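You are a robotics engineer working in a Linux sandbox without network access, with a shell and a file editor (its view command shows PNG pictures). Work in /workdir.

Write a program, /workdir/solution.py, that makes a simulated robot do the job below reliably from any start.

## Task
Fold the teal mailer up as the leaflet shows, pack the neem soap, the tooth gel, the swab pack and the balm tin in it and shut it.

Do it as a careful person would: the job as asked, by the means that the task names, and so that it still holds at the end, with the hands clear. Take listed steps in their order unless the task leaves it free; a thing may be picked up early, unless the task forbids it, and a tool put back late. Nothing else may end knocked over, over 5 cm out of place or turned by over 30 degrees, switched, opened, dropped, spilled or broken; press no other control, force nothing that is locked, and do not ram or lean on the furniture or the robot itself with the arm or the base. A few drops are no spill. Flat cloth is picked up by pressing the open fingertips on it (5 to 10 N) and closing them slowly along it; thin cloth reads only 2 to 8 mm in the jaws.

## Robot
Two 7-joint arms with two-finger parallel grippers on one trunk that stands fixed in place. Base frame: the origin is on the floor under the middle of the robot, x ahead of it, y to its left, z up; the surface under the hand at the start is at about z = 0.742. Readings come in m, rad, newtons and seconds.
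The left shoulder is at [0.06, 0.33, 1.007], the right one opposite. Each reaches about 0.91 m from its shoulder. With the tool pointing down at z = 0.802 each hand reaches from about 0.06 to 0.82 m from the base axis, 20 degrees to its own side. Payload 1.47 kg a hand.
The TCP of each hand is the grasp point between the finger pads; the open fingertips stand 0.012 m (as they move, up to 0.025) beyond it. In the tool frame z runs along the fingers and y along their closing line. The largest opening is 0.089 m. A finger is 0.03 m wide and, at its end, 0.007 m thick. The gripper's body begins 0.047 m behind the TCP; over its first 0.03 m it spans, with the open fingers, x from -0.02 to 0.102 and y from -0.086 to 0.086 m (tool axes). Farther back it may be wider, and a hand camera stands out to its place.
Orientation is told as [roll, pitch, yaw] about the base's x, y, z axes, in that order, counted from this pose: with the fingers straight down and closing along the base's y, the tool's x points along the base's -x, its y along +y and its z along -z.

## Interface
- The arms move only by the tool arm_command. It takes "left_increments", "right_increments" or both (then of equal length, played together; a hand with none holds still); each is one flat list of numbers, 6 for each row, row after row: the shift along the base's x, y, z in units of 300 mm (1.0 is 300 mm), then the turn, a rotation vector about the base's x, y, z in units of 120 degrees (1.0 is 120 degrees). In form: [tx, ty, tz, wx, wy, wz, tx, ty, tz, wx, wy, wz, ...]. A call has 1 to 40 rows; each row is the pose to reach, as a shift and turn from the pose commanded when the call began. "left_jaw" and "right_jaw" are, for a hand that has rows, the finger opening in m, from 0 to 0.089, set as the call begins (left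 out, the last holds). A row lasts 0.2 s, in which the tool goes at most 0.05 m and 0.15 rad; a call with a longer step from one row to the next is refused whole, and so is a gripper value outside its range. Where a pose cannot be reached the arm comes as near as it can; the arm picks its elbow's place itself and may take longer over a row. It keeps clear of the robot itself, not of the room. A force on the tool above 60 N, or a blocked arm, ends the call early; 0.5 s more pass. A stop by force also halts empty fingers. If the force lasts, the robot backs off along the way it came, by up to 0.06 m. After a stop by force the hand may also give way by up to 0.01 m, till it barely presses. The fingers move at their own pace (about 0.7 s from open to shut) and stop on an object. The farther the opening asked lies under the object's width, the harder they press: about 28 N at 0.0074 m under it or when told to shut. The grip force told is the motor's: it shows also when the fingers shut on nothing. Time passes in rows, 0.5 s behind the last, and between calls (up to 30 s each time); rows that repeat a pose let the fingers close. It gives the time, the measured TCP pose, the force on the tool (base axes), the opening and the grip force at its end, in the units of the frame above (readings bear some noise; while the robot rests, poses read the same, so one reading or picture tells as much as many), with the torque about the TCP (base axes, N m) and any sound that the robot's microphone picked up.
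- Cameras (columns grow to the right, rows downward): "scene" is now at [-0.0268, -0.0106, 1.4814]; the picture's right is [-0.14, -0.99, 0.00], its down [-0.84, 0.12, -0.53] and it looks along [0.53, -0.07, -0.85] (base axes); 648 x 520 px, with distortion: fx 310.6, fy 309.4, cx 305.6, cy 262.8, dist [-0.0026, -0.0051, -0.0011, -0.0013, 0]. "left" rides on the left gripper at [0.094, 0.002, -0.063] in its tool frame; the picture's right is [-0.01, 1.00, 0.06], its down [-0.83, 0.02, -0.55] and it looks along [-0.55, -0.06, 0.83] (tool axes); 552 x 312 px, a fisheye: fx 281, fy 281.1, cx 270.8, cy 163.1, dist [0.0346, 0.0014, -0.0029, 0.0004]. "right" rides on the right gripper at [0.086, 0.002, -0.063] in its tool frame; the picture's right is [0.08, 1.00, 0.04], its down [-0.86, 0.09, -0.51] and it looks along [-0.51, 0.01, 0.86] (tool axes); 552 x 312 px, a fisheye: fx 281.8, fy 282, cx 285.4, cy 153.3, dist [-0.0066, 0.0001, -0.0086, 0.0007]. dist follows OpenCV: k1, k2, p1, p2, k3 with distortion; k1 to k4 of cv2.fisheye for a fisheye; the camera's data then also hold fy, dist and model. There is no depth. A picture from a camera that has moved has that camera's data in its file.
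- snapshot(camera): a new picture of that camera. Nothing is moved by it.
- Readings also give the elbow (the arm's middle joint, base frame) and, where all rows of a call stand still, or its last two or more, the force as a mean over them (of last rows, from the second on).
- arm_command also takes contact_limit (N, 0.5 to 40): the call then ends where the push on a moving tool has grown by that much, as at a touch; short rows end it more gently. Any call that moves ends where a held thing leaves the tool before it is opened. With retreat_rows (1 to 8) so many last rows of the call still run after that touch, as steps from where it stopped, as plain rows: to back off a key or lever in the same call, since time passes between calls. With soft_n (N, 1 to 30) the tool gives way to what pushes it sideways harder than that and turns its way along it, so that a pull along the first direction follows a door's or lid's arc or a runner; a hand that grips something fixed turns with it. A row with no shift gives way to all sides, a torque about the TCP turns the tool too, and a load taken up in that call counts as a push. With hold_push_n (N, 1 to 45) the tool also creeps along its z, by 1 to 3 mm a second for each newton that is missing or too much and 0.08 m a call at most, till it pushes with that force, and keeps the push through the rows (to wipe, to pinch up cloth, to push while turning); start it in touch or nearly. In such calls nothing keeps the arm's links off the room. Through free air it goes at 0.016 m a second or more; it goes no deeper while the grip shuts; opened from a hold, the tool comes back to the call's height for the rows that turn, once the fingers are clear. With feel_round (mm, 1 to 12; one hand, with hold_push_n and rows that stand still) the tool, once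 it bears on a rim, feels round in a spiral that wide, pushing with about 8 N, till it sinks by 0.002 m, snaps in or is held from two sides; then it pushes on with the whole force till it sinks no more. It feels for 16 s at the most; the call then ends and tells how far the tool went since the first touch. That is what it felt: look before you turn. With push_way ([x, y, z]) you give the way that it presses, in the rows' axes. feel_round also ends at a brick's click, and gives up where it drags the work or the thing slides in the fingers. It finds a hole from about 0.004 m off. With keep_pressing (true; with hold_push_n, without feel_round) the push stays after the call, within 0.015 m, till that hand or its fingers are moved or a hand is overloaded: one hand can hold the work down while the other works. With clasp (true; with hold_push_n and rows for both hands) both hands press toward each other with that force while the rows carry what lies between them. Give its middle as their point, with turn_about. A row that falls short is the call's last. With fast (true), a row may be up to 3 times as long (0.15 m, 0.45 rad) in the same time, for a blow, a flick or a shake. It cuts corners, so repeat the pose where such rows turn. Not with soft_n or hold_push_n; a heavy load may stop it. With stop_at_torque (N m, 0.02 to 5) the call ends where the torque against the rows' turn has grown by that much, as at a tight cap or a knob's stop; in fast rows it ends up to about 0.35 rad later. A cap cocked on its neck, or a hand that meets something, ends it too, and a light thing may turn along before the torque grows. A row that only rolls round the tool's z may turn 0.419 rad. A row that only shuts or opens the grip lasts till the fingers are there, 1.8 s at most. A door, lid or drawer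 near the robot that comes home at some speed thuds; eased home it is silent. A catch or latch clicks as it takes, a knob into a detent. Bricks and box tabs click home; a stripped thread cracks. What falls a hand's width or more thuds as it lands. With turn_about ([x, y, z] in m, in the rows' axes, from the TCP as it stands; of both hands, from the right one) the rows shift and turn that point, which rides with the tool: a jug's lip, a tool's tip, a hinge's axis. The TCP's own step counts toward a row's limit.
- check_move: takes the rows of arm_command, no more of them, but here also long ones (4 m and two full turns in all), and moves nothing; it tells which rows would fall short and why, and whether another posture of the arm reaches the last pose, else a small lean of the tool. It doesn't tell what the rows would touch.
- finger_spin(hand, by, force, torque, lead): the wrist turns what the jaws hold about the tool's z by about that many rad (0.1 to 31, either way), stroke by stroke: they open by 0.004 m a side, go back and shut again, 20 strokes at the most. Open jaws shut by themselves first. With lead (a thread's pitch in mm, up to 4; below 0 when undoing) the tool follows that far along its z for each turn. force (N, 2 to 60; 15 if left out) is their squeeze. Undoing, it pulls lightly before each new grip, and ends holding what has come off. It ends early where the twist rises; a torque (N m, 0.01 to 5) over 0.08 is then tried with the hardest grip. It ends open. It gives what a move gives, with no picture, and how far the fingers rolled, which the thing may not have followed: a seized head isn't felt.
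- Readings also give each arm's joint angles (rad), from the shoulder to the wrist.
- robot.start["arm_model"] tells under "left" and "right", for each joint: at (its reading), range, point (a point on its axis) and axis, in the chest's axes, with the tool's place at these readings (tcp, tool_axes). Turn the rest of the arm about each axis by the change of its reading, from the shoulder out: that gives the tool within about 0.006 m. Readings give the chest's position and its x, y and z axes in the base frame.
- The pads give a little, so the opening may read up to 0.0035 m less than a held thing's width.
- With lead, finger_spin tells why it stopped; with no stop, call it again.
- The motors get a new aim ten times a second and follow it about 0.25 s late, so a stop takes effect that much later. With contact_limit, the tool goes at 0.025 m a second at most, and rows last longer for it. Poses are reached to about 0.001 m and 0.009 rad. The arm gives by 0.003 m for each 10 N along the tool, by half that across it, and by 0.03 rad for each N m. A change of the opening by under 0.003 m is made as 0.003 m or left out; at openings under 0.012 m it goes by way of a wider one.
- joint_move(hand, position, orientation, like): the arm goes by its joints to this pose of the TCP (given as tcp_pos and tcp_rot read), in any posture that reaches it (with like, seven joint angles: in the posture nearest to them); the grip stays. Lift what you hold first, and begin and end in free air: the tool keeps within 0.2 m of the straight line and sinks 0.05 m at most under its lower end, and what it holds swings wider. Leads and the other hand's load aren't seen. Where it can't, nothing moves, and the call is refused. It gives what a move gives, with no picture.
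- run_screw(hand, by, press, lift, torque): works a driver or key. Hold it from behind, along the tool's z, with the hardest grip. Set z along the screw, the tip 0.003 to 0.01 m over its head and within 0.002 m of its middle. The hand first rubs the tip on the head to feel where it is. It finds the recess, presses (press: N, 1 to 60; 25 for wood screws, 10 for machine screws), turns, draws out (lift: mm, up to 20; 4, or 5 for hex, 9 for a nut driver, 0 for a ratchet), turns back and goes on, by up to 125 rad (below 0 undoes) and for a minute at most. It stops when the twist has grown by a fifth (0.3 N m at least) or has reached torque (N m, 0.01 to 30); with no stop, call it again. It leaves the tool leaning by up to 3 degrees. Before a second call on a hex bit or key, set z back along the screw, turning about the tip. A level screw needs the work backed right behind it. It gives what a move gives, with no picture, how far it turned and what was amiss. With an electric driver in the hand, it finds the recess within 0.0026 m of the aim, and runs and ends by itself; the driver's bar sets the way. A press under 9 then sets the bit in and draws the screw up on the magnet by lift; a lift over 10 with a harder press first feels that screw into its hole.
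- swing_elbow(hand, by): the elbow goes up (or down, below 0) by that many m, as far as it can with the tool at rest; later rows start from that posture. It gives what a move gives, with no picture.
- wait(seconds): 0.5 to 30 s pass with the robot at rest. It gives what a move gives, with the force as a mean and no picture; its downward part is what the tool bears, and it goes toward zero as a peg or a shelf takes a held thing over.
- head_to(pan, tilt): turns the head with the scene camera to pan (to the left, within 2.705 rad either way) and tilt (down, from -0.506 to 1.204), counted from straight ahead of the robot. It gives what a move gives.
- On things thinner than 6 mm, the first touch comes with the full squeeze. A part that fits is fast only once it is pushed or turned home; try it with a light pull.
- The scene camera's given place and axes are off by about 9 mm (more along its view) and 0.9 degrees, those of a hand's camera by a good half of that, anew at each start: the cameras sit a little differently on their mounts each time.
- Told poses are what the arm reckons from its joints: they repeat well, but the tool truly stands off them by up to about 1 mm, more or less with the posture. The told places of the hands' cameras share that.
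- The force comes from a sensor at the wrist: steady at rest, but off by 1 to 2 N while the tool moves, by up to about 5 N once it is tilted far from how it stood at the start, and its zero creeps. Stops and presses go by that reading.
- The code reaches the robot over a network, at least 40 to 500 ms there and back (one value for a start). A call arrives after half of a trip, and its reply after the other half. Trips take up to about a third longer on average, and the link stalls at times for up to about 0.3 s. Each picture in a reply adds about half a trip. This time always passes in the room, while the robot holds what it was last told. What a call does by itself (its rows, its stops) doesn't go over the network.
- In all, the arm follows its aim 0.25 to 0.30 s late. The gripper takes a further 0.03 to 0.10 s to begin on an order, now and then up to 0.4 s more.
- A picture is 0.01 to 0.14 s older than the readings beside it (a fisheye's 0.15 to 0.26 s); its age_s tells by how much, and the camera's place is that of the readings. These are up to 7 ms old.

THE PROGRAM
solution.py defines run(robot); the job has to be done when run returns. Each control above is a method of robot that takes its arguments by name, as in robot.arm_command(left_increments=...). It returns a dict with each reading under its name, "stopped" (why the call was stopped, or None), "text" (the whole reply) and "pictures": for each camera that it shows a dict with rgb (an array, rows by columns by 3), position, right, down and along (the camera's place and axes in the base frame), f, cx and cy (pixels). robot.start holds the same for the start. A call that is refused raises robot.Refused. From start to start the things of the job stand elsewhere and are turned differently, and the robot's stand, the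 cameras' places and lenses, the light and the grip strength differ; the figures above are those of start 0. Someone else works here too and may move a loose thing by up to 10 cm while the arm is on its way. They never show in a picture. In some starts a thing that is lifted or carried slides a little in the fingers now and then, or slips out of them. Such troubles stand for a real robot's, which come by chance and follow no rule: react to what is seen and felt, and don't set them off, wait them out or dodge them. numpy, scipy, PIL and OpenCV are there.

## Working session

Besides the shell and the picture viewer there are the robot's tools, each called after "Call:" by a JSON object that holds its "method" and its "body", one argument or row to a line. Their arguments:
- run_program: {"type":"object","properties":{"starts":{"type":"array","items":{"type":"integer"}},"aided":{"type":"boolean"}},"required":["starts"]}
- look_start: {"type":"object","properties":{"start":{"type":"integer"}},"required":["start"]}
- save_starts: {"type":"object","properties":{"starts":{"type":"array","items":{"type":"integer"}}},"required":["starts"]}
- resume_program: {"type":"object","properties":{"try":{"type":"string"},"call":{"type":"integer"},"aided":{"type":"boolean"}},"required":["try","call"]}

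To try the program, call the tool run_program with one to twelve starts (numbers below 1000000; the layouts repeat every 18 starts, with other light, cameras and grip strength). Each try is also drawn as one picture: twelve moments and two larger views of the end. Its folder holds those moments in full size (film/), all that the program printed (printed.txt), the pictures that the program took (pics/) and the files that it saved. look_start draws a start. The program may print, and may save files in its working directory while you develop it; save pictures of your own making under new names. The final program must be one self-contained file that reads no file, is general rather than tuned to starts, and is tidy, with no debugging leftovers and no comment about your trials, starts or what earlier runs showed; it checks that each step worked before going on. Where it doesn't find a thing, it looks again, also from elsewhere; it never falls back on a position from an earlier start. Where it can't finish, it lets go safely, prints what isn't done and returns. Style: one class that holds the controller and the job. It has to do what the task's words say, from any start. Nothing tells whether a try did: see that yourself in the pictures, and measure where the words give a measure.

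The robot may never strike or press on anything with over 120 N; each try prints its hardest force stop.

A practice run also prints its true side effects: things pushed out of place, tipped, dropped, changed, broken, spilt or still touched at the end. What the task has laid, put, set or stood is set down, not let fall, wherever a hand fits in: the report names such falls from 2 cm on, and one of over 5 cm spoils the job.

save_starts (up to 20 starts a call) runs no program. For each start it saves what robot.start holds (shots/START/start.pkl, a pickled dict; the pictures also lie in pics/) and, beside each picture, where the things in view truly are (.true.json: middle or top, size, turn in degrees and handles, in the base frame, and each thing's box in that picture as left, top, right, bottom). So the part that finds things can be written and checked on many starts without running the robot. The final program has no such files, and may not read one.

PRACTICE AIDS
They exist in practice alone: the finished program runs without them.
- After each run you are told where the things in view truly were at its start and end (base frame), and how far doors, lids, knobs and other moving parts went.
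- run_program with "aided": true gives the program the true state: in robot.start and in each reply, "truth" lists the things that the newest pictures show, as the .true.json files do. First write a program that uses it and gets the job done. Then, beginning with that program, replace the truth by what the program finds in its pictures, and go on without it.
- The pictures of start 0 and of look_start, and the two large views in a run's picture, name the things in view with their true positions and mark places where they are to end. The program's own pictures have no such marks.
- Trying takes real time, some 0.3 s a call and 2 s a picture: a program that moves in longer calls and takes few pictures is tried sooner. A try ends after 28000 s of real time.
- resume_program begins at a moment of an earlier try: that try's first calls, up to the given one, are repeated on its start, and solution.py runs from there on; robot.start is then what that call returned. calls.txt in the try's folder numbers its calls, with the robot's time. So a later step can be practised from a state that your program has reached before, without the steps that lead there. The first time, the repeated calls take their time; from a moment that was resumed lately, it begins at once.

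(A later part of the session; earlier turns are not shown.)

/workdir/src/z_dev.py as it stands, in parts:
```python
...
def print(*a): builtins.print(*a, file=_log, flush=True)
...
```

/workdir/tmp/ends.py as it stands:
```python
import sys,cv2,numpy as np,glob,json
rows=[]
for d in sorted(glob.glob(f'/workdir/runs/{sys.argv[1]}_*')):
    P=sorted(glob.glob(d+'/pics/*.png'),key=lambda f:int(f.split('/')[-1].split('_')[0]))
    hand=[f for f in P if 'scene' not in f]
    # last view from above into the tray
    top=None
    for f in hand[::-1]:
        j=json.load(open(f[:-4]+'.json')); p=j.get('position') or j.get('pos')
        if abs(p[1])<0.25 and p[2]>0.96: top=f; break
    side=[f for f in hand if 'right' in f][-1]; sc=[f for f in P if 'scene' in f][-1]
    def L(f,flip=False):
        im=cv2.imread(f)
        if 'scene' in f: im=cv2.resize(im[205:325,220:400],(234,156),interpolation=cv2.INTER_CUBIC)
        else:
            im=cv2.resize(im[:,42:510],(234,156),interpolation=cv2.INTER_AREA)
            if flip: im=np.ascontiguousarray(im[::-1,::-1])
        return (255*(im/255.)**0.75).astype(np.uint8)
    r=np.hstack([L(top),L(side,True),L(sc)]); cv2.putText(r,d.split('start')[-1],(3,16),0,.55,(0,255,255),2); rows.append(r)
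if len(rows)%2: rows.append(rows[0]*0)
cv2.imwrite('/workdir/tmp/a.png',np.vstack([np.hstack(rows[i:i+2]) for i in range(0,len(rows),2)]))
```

View /workdir/tmp/a.png

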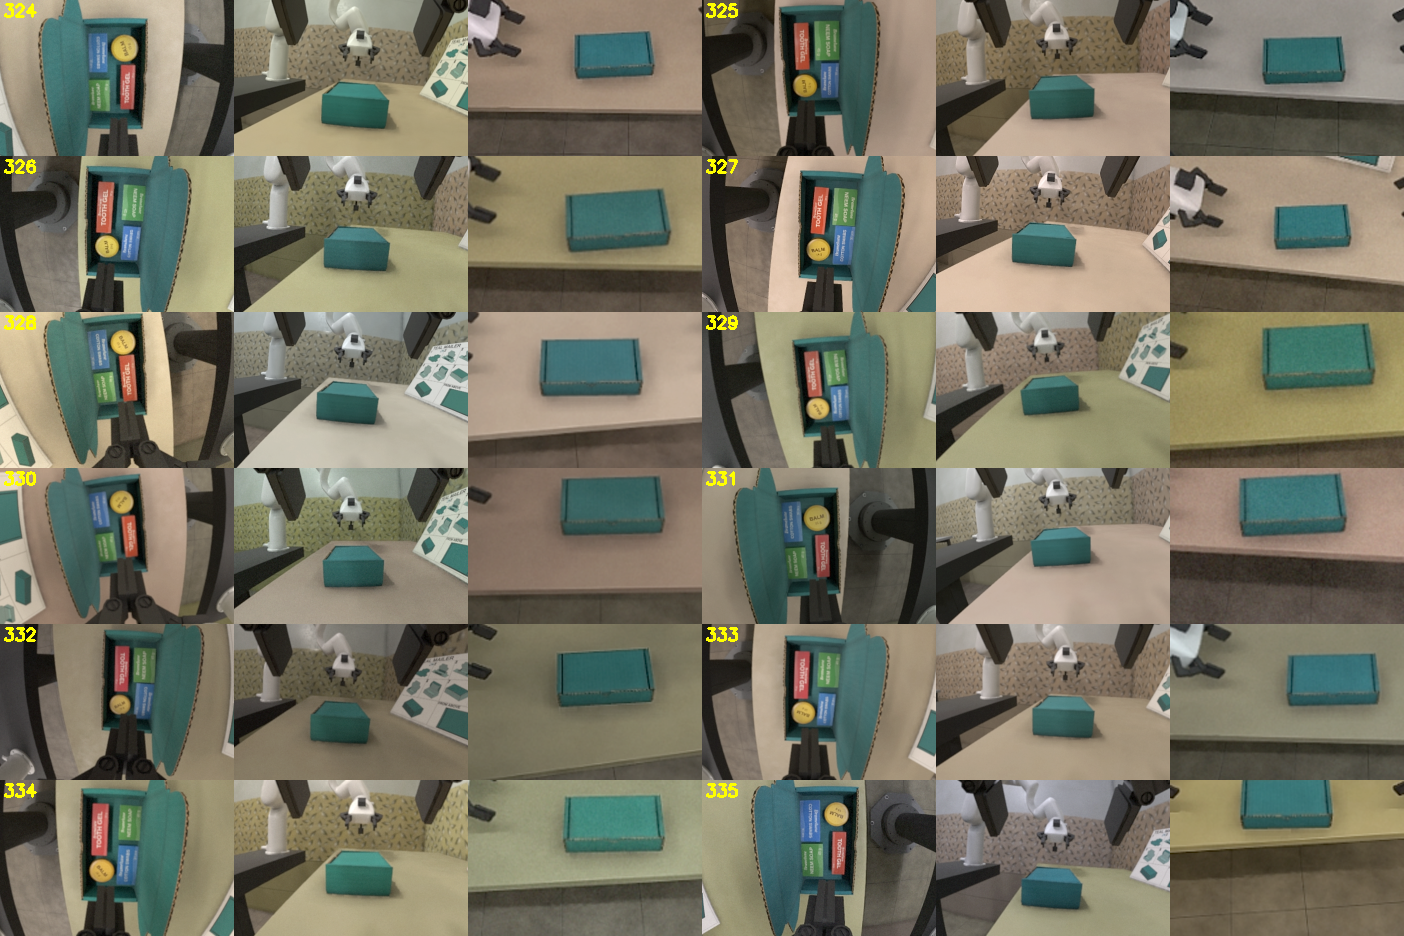

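```bash
cd /workdir && cmp solution.py tmp/final_088.py && python3 - <<'EOF'
import ast,re
src=open('solution.py').read(); t=ast.parse(src)
names=[n.name for n in ast.walk(t) if isinstance(n,ast.FunctionDef)]+[x.id for n in t.body if isinstance(n,ast.Assign) for g in n.targets for x in ast.walk(g) if isinstance(x,ast.Name)]
print('unused:',[n for n in set(names) if len(re.findall(r'\b'+n+r'\b',src))<2])
print('classes:',[n.name for n in ast.walk(t) if isinstance(n,ast.ClassDef)])
for i,l in enumerate(src.splitlines(),1):
    if re.search(r'\bopen\(|pickle|imwrite|imread|truth|debug|TODO|trial|print\(',l): print(i,l.strip()[:110])
EOF
cat > tmp/t31.py <<'EOF'
import cv2,glob,numpy as np
ims=[]
for d in sorted(glob.glob('/workdir/runs/088_*')):
    f=sorted(glob.glob(d+'/pics/*scene.png'))[1]; im=cv2.imread(f)
    h=cv2.cvtColor(cv2.GaussianBlur(im,(0,0),1),cv2.COLOR_BGR2HSV); b=im[...,0].astype(float)
    m=np.zeros(b.shape,np.uint8); r=(slice(40,240),slice(150,480)); m[r]=cv2.GaussianBlur(b,(0,0),1)[r]>0.85*np.percentile(b[r],97)
    m=cv2.morphologyEx(m,cv2.MORPH_CLOSE,np.ones((5,5)))
    c=max(cv2.findContours(m,cv2.RETR_EXTERNAL,cv2.CHAIN_APPROX_SIMPLE)[0],key=cv2.contourArea); x,y,w,hh=cv2.boundingRect(c)
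    ims.append(cv2.resize(im[y:y+hh,x:x+w],(330,250),interpolation=cv2.INTER_CUBIC))
cv2.imwrite('/workdir/tmp/a.png',np.vstack([np.hstack(ims[i:i+4]) for i in (0,4,8)]))
EOF
python3 tmp/t31.py
```

```text
unused: ['__init__']
classes: ['MailerJob']
420 def footprint(self, box, eye=None):
436 mask = self.footprint(box, self.camera(shot)[:3, 3])
601 if self.coloured(self.from_above(shot, 0), TEAL)[self.footprint(box) > 0].mean() > 0.7:
804 taken |= cv2.dilate(self.footprint(box), np.ones((11, 11))) > 0
1491 print(f"while letting go: {trouble}")
1503 print(f"{trouble}; trying again")
1526 print("The mailer is folded, packed and shut.")
1528 print(f"Stopped: {trouble}.  Not done: {', '.join(step[0] for step in steps)}.")
```

View /workdir/tmp/a.png

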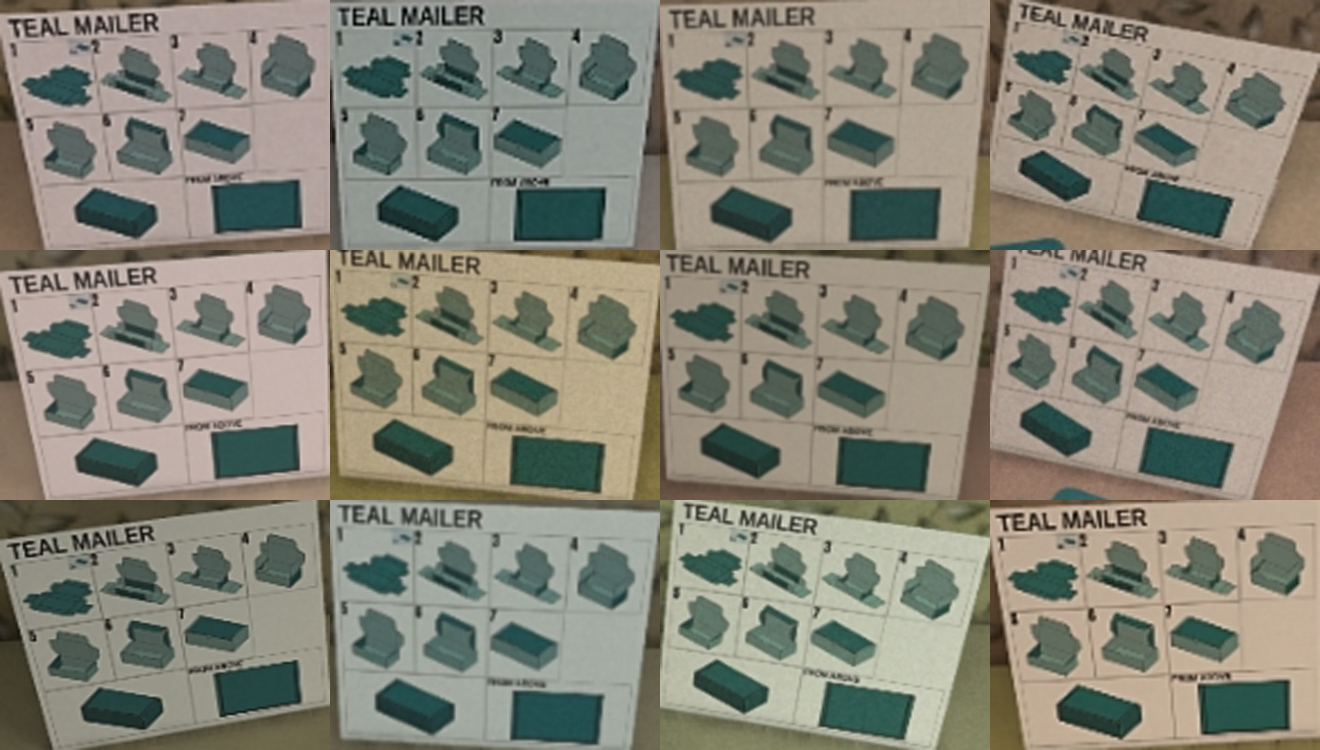

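```bash
cd /workdir && cmp solution.py tmp/final_088.py && echo same
```

```text
same
```

Call:
{"method": "run_program", "body": {
  "starts": [336,337,338,339,340,341]
}}

```text
start 336: the program ran to its end; ended at 1293 s after 652 calls; force stops 0; side effects: none; picture: runs/089_start336/film.png
truly, at the start (base frame, m): teal mailer middle [0.55, 0.161, 0.733], turned 116.0 degrees; neem soap middle [0.695, -0.256, 0.742], turned 142.0 degrees; teal mailer inside top [0.546, 0.159, 0.734], turned 116.0 degrees; tooth gel middle [0.731, 0.343, 0.741], turned 76.0 degrees; swab pack middle [0.578, -0.114, 0.74], turned 166.0 degrees; balm tin middle [0.543, 0.393, 0.741], turned -124.0 degrees; teal mailer left back ear middle [0.533, 0.022, 0.733], turned to 0.0 degrees (shut 90.0, open 0.0); teal mailer left lid wing middle [0.457, 0.0, 0.733], turned to 0.0 degrees (shut 90.0, open 0.0); teal mailer left inner wall middle [0.628, 0.001, 0.733], turned to 0.0 degrees (shut 90.0, open 0.0); teal mailer left wall top middle [0.616, 0.025, 0.733], turned to 0.0 degrees (shut 90.0, open 0.0); teal mailer left outer wall middle [0.603, 0.05, 0.733], turned to -0.0 degrees (shut 90.0, open 0.0); teal mailer right back ear middle [0.431, 0.234, 0.733], turned to 0.0 degrees (shut 90.0, open 0.0); teal mailer right lid wing middle [0.366, 0.188, 0.733], turned to 0.0 degrees (shut 90.0, open 0.0); teal mailer right wall top middle [0.484, 0.297, 0.733], turned to 0.0 degrees (shut 90.0, open 0.0); teal mailer right outer wall middle [0.496, 0.272, 0.733], turned to 0.0 degrees (shut 90.0, open 0.0); teal mailer right inner wall middle [0.472, 0.321, 0.733], turned to 0.0 degrees (shut 90.0, open 0.0)
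truly, at the end (base frame, m): teal mailer inside top [0.474, -0.003, 0.734], turned -89.0 degrees; teal mailer right wall top middle [0.472, -0.098, 0.782], turned to 91.5 degrees (shut 90.0, open 0.0); teal mailer left wall top middle [0.469, 0.092, 0.782], turned to 92.4 degrees (shut 90.0, open 0.0); teal mailer right outer wall middle [0.472, -0.101, 0.758], turned to 89.4 degrees (shut 90.0, open 0.0); teal mailer left outer wall middle [0.469, 0.096, 0.758], turned to 89.4 degrees (shut 90.0, open 0.0); teal mailer right inner wall middle [0.472, -0.094, 0.758], turned to 87.6 degrees (shut 90.0, open 0.0); teal mailer right lid wing middle [0.472, -0.09, 0.762], turned to 91.0 degrees (shut 90.0, open 0.0); teal mailer left inner wall middle [0.469, 0.088, 0.758], turned to 86.7 degrees (shut 90.0, open 0.0)
truly, parts that move: teal mailer left back ear turns from 90 (shut) to 0 (open) degrees: 0 at the start, -64.9 to 156.2 on the way, 89.5 at the end; teal mailer left lid wing turns from 90 (shut) to 0 (open) degrees: 0 at the start, 0 to 152.8 on the way, 91 at the end; teal mailer left inner wall turns from 90 (shut) to 0 (open) degrees: 0 at the start, 0 to 108.3 on the way, 86.7 at the end; teal mailer left wall top turns from 90 (shut) to 0 (open) degrees: 0 at the start, -0.2 to 98.4 on the way, 92.4 at the end; teal mailer left outer wall turns from 90 (shut) to 0 (open) degrees: -0 at the start, -0 to 90.6 on the way, 89.4 at the end; teal mailer right back ear turns from 90 (shut) to 0 (open) degrees: 0 at the start, -64.9 to 155.9 on the way, 89.4 at the end; teal mailer right lid wing turns from 90 (shut) to 0 (open) degrees: 0 at the start, 0 to 153.2 on the way, 91 at the end; teal mailer right wall top turns from 90 (shut) to 0 (open) degrees: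 0 at the start, 0 to 98.4 on the way, 91.5 at the end
The mailer is folded, packed and shut.

start 337: the program ran to its end; ended at 1292 s after 622 calls; force stops 0; side effects: none; picture: runs/089_start337/film.png
truly, at the start (base frame, m): teal mailer middle [0.48, -0.024, 0.735], turned -108.0 degrees; neem soap middle [0.618, -0.244, 0.743], turned 148.0 degrees; teal mailer inside top [0.484, -0.026, 0.736], turned -108.0 degrees; tooth gel middle [0.555, -0.364, 0.743], turned -101.0 degrees; swab pack middle [0.497, 0.342, 0.742], turned -28.0 degrees; balm tin middle [0.385, 0.348, 0.743], turned -64.0 degrees; teal mailer left front ear middle [0.445, 0.111, 0.735], turned to -0.0 degrees (shut 90.0, open 0.0); teal mailer right inner wall middle [0.424, -0.194, 0.735], turned to 0.0 degrees (shut 90.0, open 0.0); teal mailer right wall top middle [0.433, -0.168, 0.735], turned to 0.0 degrees (shut 90.0, open 0.0); teal mailer right back ear middle [0.515, -0.16, 0.735], turned to 0.0 degrees (shut 90.0, open 0.0); teal mailer right outer wall middle [0.442, -0.141, 0.735], turned to 0.0 degrees (shut 90.0, open 0.0); teal mailer left inner wall middle [0.536, 0.145, 0.735], turned to 0.0 degrees (shut 90.0, open 0.0); teal mailer left wall top middle [0.527, 0.119, 0.735], turned to 0.0 degrees (shut 90.0, open 0.0); teal mailer left outer wall middle [0.519, 0.092, 0.735], turned to 0.0 degrees (shut 90.0, open 0.0); teal mailer right lid wing middle [0.593, -0.172, 0.735], turned to 0.0 degrees (shut 90.0, open 0.0); teal mailer right front ear middle [0.371, -0.112, 0.735], turned to -0.0 degrees (shut 90.0, open 0.0)
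truly, at the end (base frame, m): teal mailer inside top [0.473, -0.001, 0.736], turned -89.0 degrees; teal mailer right wall top middle [0.471, -0.097, 0.784], turned to 92.5 degrees (shut 90.0, open 0.0); teal mailer left wall top middle [0.467, 0.094, 0.784], turned to 92.3 degrees (shut 90.0, open 0.0); teal mailer right front ear middle [0.441, -0.097, 0.758], turned to 89.4 degrees (shut 90.0, open 0.0); teal mailer right outer wall middle [0.471, -0.1, 0.76], turned to 89.4 degrees (shut 90.0, open 0.0); teal mailer left outer wall middle [0.467, 0.097, 0.76], turned to 89.4 degrees (shut 90.0, open 0.0); teal mailer right inner wall middle [0.471, -0.093, 0.76], turned to 86.6 degrees (shut 90.0, open 0.0); teal mailer left inner wall middle [0.467, 0.09, 0.76], turned to 86.8 degrees (shut 90.0, open 0.0); teal mailer right lid wing middle [0.471, -0.087, 0.764], turned to 94.0 degrees (shut 90.0, open 0.0)
truly, parts that move: teal mailer left front ear turns from 90 (shut) to 0 (open) degrees: -0 at the start, -26.6 to 155.4 on the way, 89.4 at the end; teal mailer right inner wall turns from 90 (shut) to 0 (open) degrees: 0 at the start, 0 to 108.3 on the way, 86.6 at the end; teal mailer right wall top turns from 90 (shut) to 0 (open) degrees: 0 at the start, 0 to 98.4 on the way, 92.5 at the end; teal mailer right back ear turns from 90 (shut) to 0 (open) degrees: 0 at the start, -61.9 to 158.3 on the way, 89.4 at the end; teal mailer right outer wall turns from 90 (shut) to 0 (open) degrees: 0 at the start, 0 to 90.6 on the way, 89.4 at the end; teal mailer left inner wall turns from 90 (shut) to 0 (open) degrees: 0 at the start, 0 to 108.3 on the way, 86.8 at the end; teal mailer left wall top turns from 90 (shut) to 0 (open) degrees: 0 at the start,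 -0.2 to 98.3 on the way, 92.3 at the end; teal mailer left outer wall turns from 90 (shut) to 0 (open) degrees: 0 at the start, -0.1 to 90.6 on the way, 89.4 at the end
stopped in row 10 (left hand): the held thing left the tool; the commanded pose is now the measured one; trying again
The mailer is folded, packed and shut.

start 338: the program ran to its end; ended at 1307 s after 666 calls; force stops 0; side effects: none; picture: runs/089_start338/film.png
truly, at the start (base frame, m): teal mailer middle [0.453, -0.065, 0.732], turned -63.0 degrees; neem soap middle [0.355, -0.4, 0.741], turned -89.0 degrees; teal mailer inside top [0.457, -0.063, 0.734], turned -63.0 degrees; tooth gel middle [0.536, 0.314, 0.741], turned -144.0 degrees; swab pack middle [0.545, -0.289, 0.74], turned 166.0 degrees; balm tin middle [0.349, 0.164, 0.739], turned 13.0 degrees; teal mailer right front ear middle [0.439, -0.204, 0.732], turned to -0.0 degrees (shut 90.0, open 0.0); teal mailer right inner wall middle [0.533, -0.224, 0.732], turned to 0.0 degrees (shut 90.0, open 0.0); teal mailer right wall top middle [0.521, -0.199, 0.732], turned to 0.0 degrees (shut 90.0, open 0.0); teal mailer right outer wall middle [0.509, -0.175, 0.732], turned to -0.0 degrees (shut 90.0, open 0.0); teal mailer left inner wall middle [0.373, 0.094, 0.732], turned to 0.0 degrees (shut 90.0, open 0.0); teal mailer left wall top middle [0.385, 0.07, 0.732], turned to 0.0 degrees (shut 90.0, open 0.0); teal mailer left outer wall middle [0.398, 0.045, 0.732], turned to -0.0 degrees (shut 90.0, open 0.0); teal mailer left back ear middle [0.468, 0.074, 0.732], turned to 0.0 degrees (shut 90.0, open 0.0); teal mailer front wall middle [0.385, -0.099, 0.732], turned to -0.0 degrees (shut 90.0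, open 0.0); teal mailer left front ear middle [0.333, 0.006, 0.732], turned to -0.0 degrees (shut 90.0, open 0.0)
truly, at the end (base frame, m): teal mailer right wall top middle [0.444, -0.099, 0.781], turned to 92.4 degrees (shut 90.0, open 0.0); teal mailer left wall top middle [0.44, 0.091, 0.781], turned to 92.3 degrees (shut 90.0, open 0.0); teal mailer right front ear middle [0.414, -0.1, 0.755], turned to 89.4 degrees (shut 90.0, open 0.0); teal mailer right outer wall middle [0.444, -0.103, 0.757], turned to 89.4 degrees (shut 90.0, open 0.0); teal mailer left outer wall middle [0.44, 0.094, 0.757], turned to 89.4 degrees (shut 90.0, open 0.0); teal mailer right inner wall middle [0.444, -0.096, 0.757], turned to 86.8 degrees (shut 90.0, open 0.0); teal mailer right lid wing middle [0.444, -0.091, 0.761], turned to 90.1 degrees (shut 90.0, open 0.0); teal mailer left inner wall middle [0.44, 0.087, 0.757], turned to 86.8 degrees (shut 90.0, open 0.0)
truly, parts that move: teal mailer right front ear turns from 90 (shut) to 0 (open) degrees: -0 at the start, -29.4 to 152.7 on the way, 89.4 at the end; teal mailer right inner wall turns from 90 (shut) to 0 (open) degrees: 0 at the start, 0 to 108 on the way, 86.8 at the end; teal mailer right wall top turns from 90 (shut) to 0 (open) degrees: 0 at the start, 0 to 98.3 on the way, 92.4 at the end; teal mailer right outer wall turns from 90 (shut) to 0 (open) degrees: -0 at the start, -0 to 90.6 on the way, 89.4 at the end; teal mailer left inner wall turns from 90 (shut) to 0 (open) degrees: 0 at the start, 0 to 107.3 on the way, 86.8 at the end; teal mailer left wall top turns from 90 (shut) to 0 (open) degrees: 0 at the start, -0.2 to 98.7 on the way, 92.3 at the end; teal mailer left outer wall turns from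 90 (shut) to 0 (open) degrees: -0 at the start, -0.1 to 90.6 on the way, 89.4 at the end; teal mailer left back ear turns from 90 (shut) to 0 (open) degrees: 0 at the start, -61.6 to 155.8 on the way, 89.4 at the end
The mailer is folded, packed and shut.

start 339: the program ran to its end; ended at 1337 s after 703 calls; force stops 0; side effects: none; picture: runs/089_start339/film.png
truly, at the start (base frame, m): teal mailer middle [0.469, -0.039, 0.742], turned 88.0 degrees; neem soap middle [0.455, 0.294, 0.75], turned -30.0 degrees; teal mailer inside top [0.465, -0.039, 0.743], turned 88.0 degrees; tooth gel middle [0.391, -0.293, 0.75], turned -124.0 degrees; swab pack middle [0.336, -0.252, 0.749], turned 68.0 degrees; balm tin middle [0.501, 0.23, 0.749], turned 120.0 degrees; teal mailer left wall top middle [0.464, -0.19, 0.742], turned to 0.0 degrees (shut 90.0, open 0.0); teal mailer left outer wall middle [0.465, -0.162, 0.742], turned to -0.0 degrees (shut 90.0, open 0.0); teal mailer left back ear middle [0.39, -0.154, 0.742], turned to 0.0 degrees (shut 90.0, open 0.0); teal mailer left inner wall middle [0.463, -0.217, 0.742], turned to 0.0 degrees (shut 90.0, open 0.0); teal mailer left front ear middle [0.541, -0.159, 0.742], turned to -0.0 degrees (shut 90.0, open 0.0); teal mailer left lid wing middle [0.312, -0.139, 0.742], turned to 0.0 degrees (shut 90.0, open 0.0); teal mailer back wall middle [0.392, -0.036, 0.742], turned to -0.0 degrees (shut 90.0, open 0.0); teal mailer right inner wall middle [0.475, 0.139, 0.742], turned to 0.0 degrees (shut 90.0, open 0.0); teal mailer right wall top middle [0.474, 0.112, 0.742], turned to 0.0 degrees (shut 90.0, open 0.0); teal mailer right outer wall middle [0.473, 0.084, 0.742], turned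 to -0.0 degrees (shut 90.0, open 0.0)
truly, at the end (base frame, m): teal mailer inside top [0.478, -0.002, 0.743], turned -88.0 degrees; teal mailer right wall top middle [0.478, -0.098, 0.791], turned to 92.8 degrees (shut 90.0, open 0.0); teal mailer left wall top middle [0.47, 0.093, 0.791], turned to 92.0 degrees (shut 90.0, open 0.0); teal mailer right outer wall middle [0.478, -0.101, 0.767], turned to 89.4 degrees (shut 90.0, open 0.0); teal mailer left outer wall middle [0.47, 0.096, 0.767], turned to 89.4 degrees (shut 90.0, open 0.0); teal mailer right inner wall middle [0.478, -0.094, 0.766], turned to 86.3 degrees (shut 90.0, open 0.0); teal mailer left inner wall middle [0.471, 0.089, 0.767], turned to 87.1 degrees (shut 90.0, open 0.0); teal mailer right lid wing middle [0.478, -0.089, 0.771], turned to 90.8 degrees (shut 90.0, open 0.0)
truly, parts that move: teal mailer left wall top turns from 90 (shut) to 0 (open) degrees: 0 at the start, -0.2 to 98.6 on the way, 92 at the end; teal mailer left outer wall turns from 90 (shut) to 0 (open) degrees: -0 at the start, -0 to 90.6 on the way, 89.4 at the end; teal mailer left back ear turns from 90 (shut) to 0 (open) degrees: 0 at the start, -68.3 to 158.8 on the way, 89.4 at the end; teal mailer left inner wall turns from 90 (shut) to 0 (open) degrees: 0 at the start, 0 to 109.3 on the way, 87.1 at the end; teal mailer left front ear turns from 90 (shut) to 0 (open) degrees: -0 at the start, -24.8 to 152 on the way, 89.4 at the end; teal mailer left lid wing turns from 90 (shut) to 0 (open) degrees: 0 at the start, 0 to 155.1 on the way, 92.3 at the end; teal mailer back wall turns from 90 (shut) to 0 (open) degrees: -0 at the start, -0 to 161 on the way, 91.1 at the end; teal mailer right inner wall turns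 from 90 (shut) to 0 (open) degrees: 0 at the start, 0 to 99.4 on the way, 86.3 at the end
the right wing does not stay folded; trying again
The mailer is folded, packed and shut.

start 340: the program ran to its end; ended at 1362 s after 622 calls; force stops 0; side effects: none; picture: runs/089_start340/film.png
truly, at the start (base frame, m): teal mailer middle [0.57, 0.069, 0.735], turned -100.0 degrees; neem soap middle [0.456, 0.369, 0.743], turned 65.0 degrees; teal mailer inside top [0.574, 0.068, 0.737], turned -100.0 degrees; tooth gel middle [0.424, 0.23, 0.744], turned -103.0 degrees; swab pack middle [0.59, -0.329, 0.743], turned -176.0 degrees; balm tin middle [0.573, -0.268, 0.743], turned -89.0 degrees; teal mailer left wall top middle [0.595, 0.217, 0.735], turned to 0.0 degrees (shut 90.0, open 0.0); teal mailer left inner wall middle [0.6, 0.244, 0.735], turned to 0.0 degrees (shut 90.0, open 0.0); teal mailer left outer wall middle [0.591, 0.19, 0.735], turned to -0.0 degrees (shut 90.0, open 0.0); teal mailer left front ear middle [0.515, 0.197, 0.735], turned to -0.0 degrees (shut 90.0, open 0.0); teal mailer left back ear middle [0.664, 0.172, 0.735], turned to 0.0 degrees (shut 90.0, open 0.0); teal mailer left lid wing middle [0.739, 0.146, 0.735], turned to 0.0 degrees (shut 90.0, open 0.0); teal mailer front wall middle [0.494, 0.081, 0.735], turned to -0.0 degrees (shut 90.0, open 0.0); teal mailer back wall middle [0.646, 0.056, 0.735], turned to -0.0 degrees (shut 90.0, open 0.0); teal mailer lid middle [0.721, 0.043, 0.735], turned to -0.0 degrees (shut 90.0, open 0.0); teal mailer right inner wall middle [0.541, -0.107, 0.735], turned to 0.0 degrees (shut 90.0, open 0.0)
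truly, at the end (base frame, m): teal mailer inside top [0.477, -0.003, 0.737], turned -89.0 degrees; teal mailer right wall top middle [0.474, -0.098, 0.784], turned to 92.1 degrees (shut 90.0, open 0.0); teal mailer left wall top middle [0.472, 0.092, 0.784], turned to 92.2 degrees (shut 90.0, open 0.0); teal mailer right outer wall middle [0.474, -0.101, 0.76], turned to 89.4 degrees (shut 90.0, open 0.0); teal mailer left outer wall middle [0.472, 0.096, 0.76], turned to 89.4 degrees (shut 90.0, open 0.0); teal mailer right inner wall middle [0.473, -0.094, 0.76], turned to 87.1 degrees (shut 90.0, open 0.0); teal mailer right lid wing middle [0.474, -0.089, 0.765], turned to 93.6 degrees (shut 90.0, open 0.0); teal mailer left inner wall middle [0.472, 0.089, 0.76], turned to 87.0 degrees (shut 90.0, open 0.0)
truly, parts that move: teal mailer left wall top turns from 90 (shut) to 0 (open) degrees: 0 at the start, -0.2 to 98.4 on the way, 92.2 at the end; teal mailer left inner wall turns from 90 (shut) to 0 (open) degrees: 0 at the start, 0 to 108.1 on the way, 87 at the end; teal mailer left outer wall turns from 90 (shut) to 0 (open) degrees: -0 at the start, -0 to 90.6 on the way, 89.4 at the end; teal mailer left front ear turns from 90 (shut) to 0 (open) degrees: -0 at the start, -27.9 to 153.7 on the way, 89.4 at the end; teal mailer left back ear turns from 90 (shut) to 0 (open) degrees: 0 at the start, -58.7 to 156.4 on the way, 89.4 at the end; teal mailer left lid wing turns from 90 (shut) to 0 (open) degrees: 0 at the start, 0 to 157.6 on the way, 93.9 at the end; teal mailer front wall turns from 90 (shut) to 0 (open) degrees: -0 at the start, -0 to 146.6 on the way, 89.4 at the end; teal mailer back wall turns from 90 (shut) to 0 (open) degrees: -0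 at the start, -0 to 156.1 on the way, 91.1 at the end
The mailer is folded, packed and shut.

start 341: the program ran to its end; ended at 1311 s after 650 calls; force stops 0; side effects: none; picture: runs/089_start341/film.png
truly, at the start (base frame, m): teal mailer middle [0.644, -0.086, 0.74], turned 128.0 degrees; neem soap middle [0.653, 0.184, 0.747], turned -1.0 degrees; teal mailer inside top [0.64, -0.088, 0.741], turned 128.0 degrees; tooth gel middle [0.514, 0.241, 0.748], turned 102.0 degrees; swab pack middle [0.555, -0.335, 0.747], turned 150.0 degrees; balm tin middle [0.396, -0.44, 0.747], turned 50.0 degrees; teal mailer right inner wall middle [0.534, 0.054, 0.74], turned to 0.0 degrees (shut 90.0, open 0.0); teal mailer right wall top middle [0.55, 0.033, 0.74], turned to 0.0 degrees (shut 90.0, open 0.0); teal mailer right outer wall middle [0.568, 0.011, 0.74], turned to -0.0 degrees (shut 90.0, open 0.0); teal mailer right back ear middle [0.511, -0.04, 0.74], turned to 0.0 degrees (shut 90.0, open 0.0); teal mailer tuck flap middle [0.467, -0.224, 0.74], turned to -0.0 degrees (shut 90.0, open 0.0); teal mailer right lid wing middle [0.458, -0.098, 0.74], turned to 0.0 degrees (shut 90.0, open 0.0); teal mailer right front ear middle [0.631, 0.053, 0.74], turned to -0.0 degrees (shut 90.0, open 0.0); teal mailer lid middle [0.524, -0.18, 0.74], turned to -0.0 degrees (shut 90.0, open 0.0); teal mailer left lid wing middle [0.587, -0.263, 0.74], turned to 0.0 degrees (shut 90.0, open 0.0); teal mailer back wall middle [0.583, -0.133, 0.74], turned to -0.0 degrees (shut 90.0, open 0.0)
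truly, at the end (base frame, m): teal mailer inside top [0.475, -0.002, 0.741], turned -88.0 degrees; teal mailer right wall top middle [0.475, -0.097, 0.789], turned to 91.1 degrees (shut 90.0, open 0.0); teal mailer left wall top middle [0.468, 0.093, 0.789], turned to 92.3 degrees (shut 90.0, open 0.0); teal mailer right front ear middle [0.445, -0.098, 0.763], turned to 89.4 degrees (shut 90.0, open 0.0); teal mailer right outer wall middle [0.475, -0.101, 0.764], turned to 89.4 degrees (shut 90.0, open 0.0); teal mailer left outer wall middle [0.468, 0.096, 0.764], turned to 89.4 degrees (shut 90.0, open 0.0); teal mailer right inner wall middle [0.475, -0.093, 0.765], turned to 88.1 degrees (shut 90.0, open 0.0); teal mailer right lid wing middle [0.475, -0.089, 0.769], turned to 89.5 degrees (shut 90.0, open 0.0); teal mailer left inner wall middle [0.468, 0.089, 0.764], turned to 86.9 degrees (shut 90.0, open 0.0)
truly, parts that move: teal mailer right inner wall turns from 90 (shut) to 0 (open) degrees: 0 at the start, 0 to 108.1 on the way, 88.1 at the end; teal mailer right wall top turns from 90 (shut) to 0 (open) degrees: 0 at the start, 0 to 98.5 on the way, 91.1 at the end; teal mailer right outer wall turns from 90 (shut) to 0 (open) degrees: -0 at the start, -0 to 90.6 on the way, 89.4 at the end; teal mailer right back ear turns from 90 (shut) to 0 (open) degrees: 0 at the start, -59.5 to 157 on the way, 89.4 at the end; teal mailer tuck flap turns from 90 (shut) to 0 (open) degrees: -0 at the start, -0 to 107.6 on the way, 87.9 at the end; teal mailer right lid wing turns from 90 (shut) to 0 (open) degrees: 0 at the start, 0 to 153.3 on the way, 89.5 at the end; teal mailer right front ear turns from 90 (shut) to 0 (open) degrees: -0 at the start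, -21.3 to 155.3 on the way, 89.4 at the end; teal mailer lid turns from 90 (shut) to 0 (open) degrees: -0 at the start, -4.2 to 91.5 on the way, 91.5 at the end
the left hand met something on its way; trying again
The mailer is folded, packed and shut.
```

```bash
cd /workdir; python3 tmp/ends.py 089; cmp solution.py tmp/final_088.py && cmp solution.py runs/089_start341/solution.py && echo "final file unchanged"
```

```text
final file unchanged
```

View /workdir/tmp/a.png

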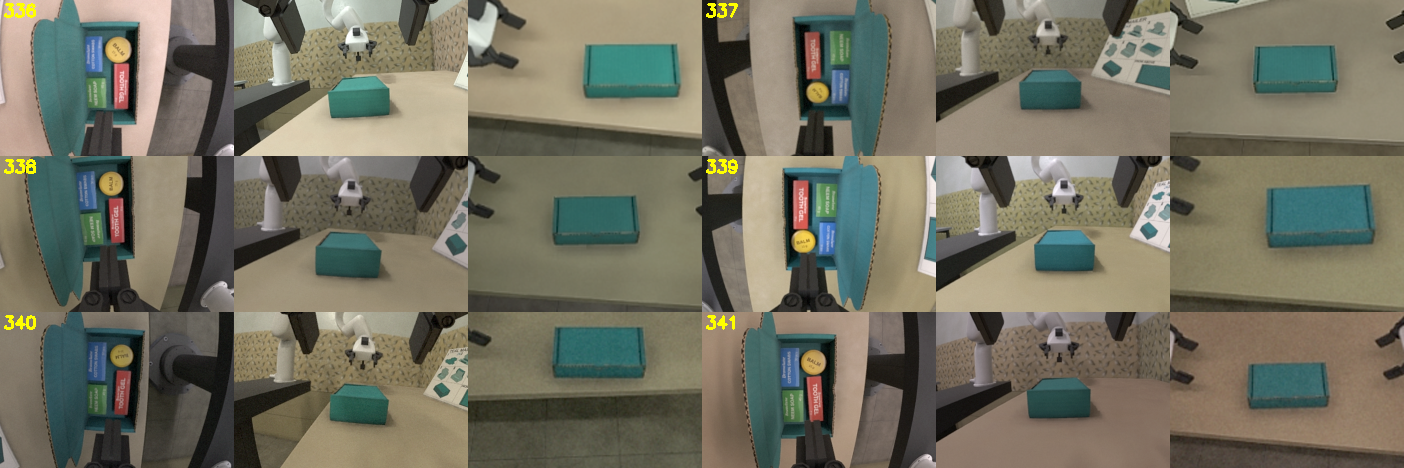

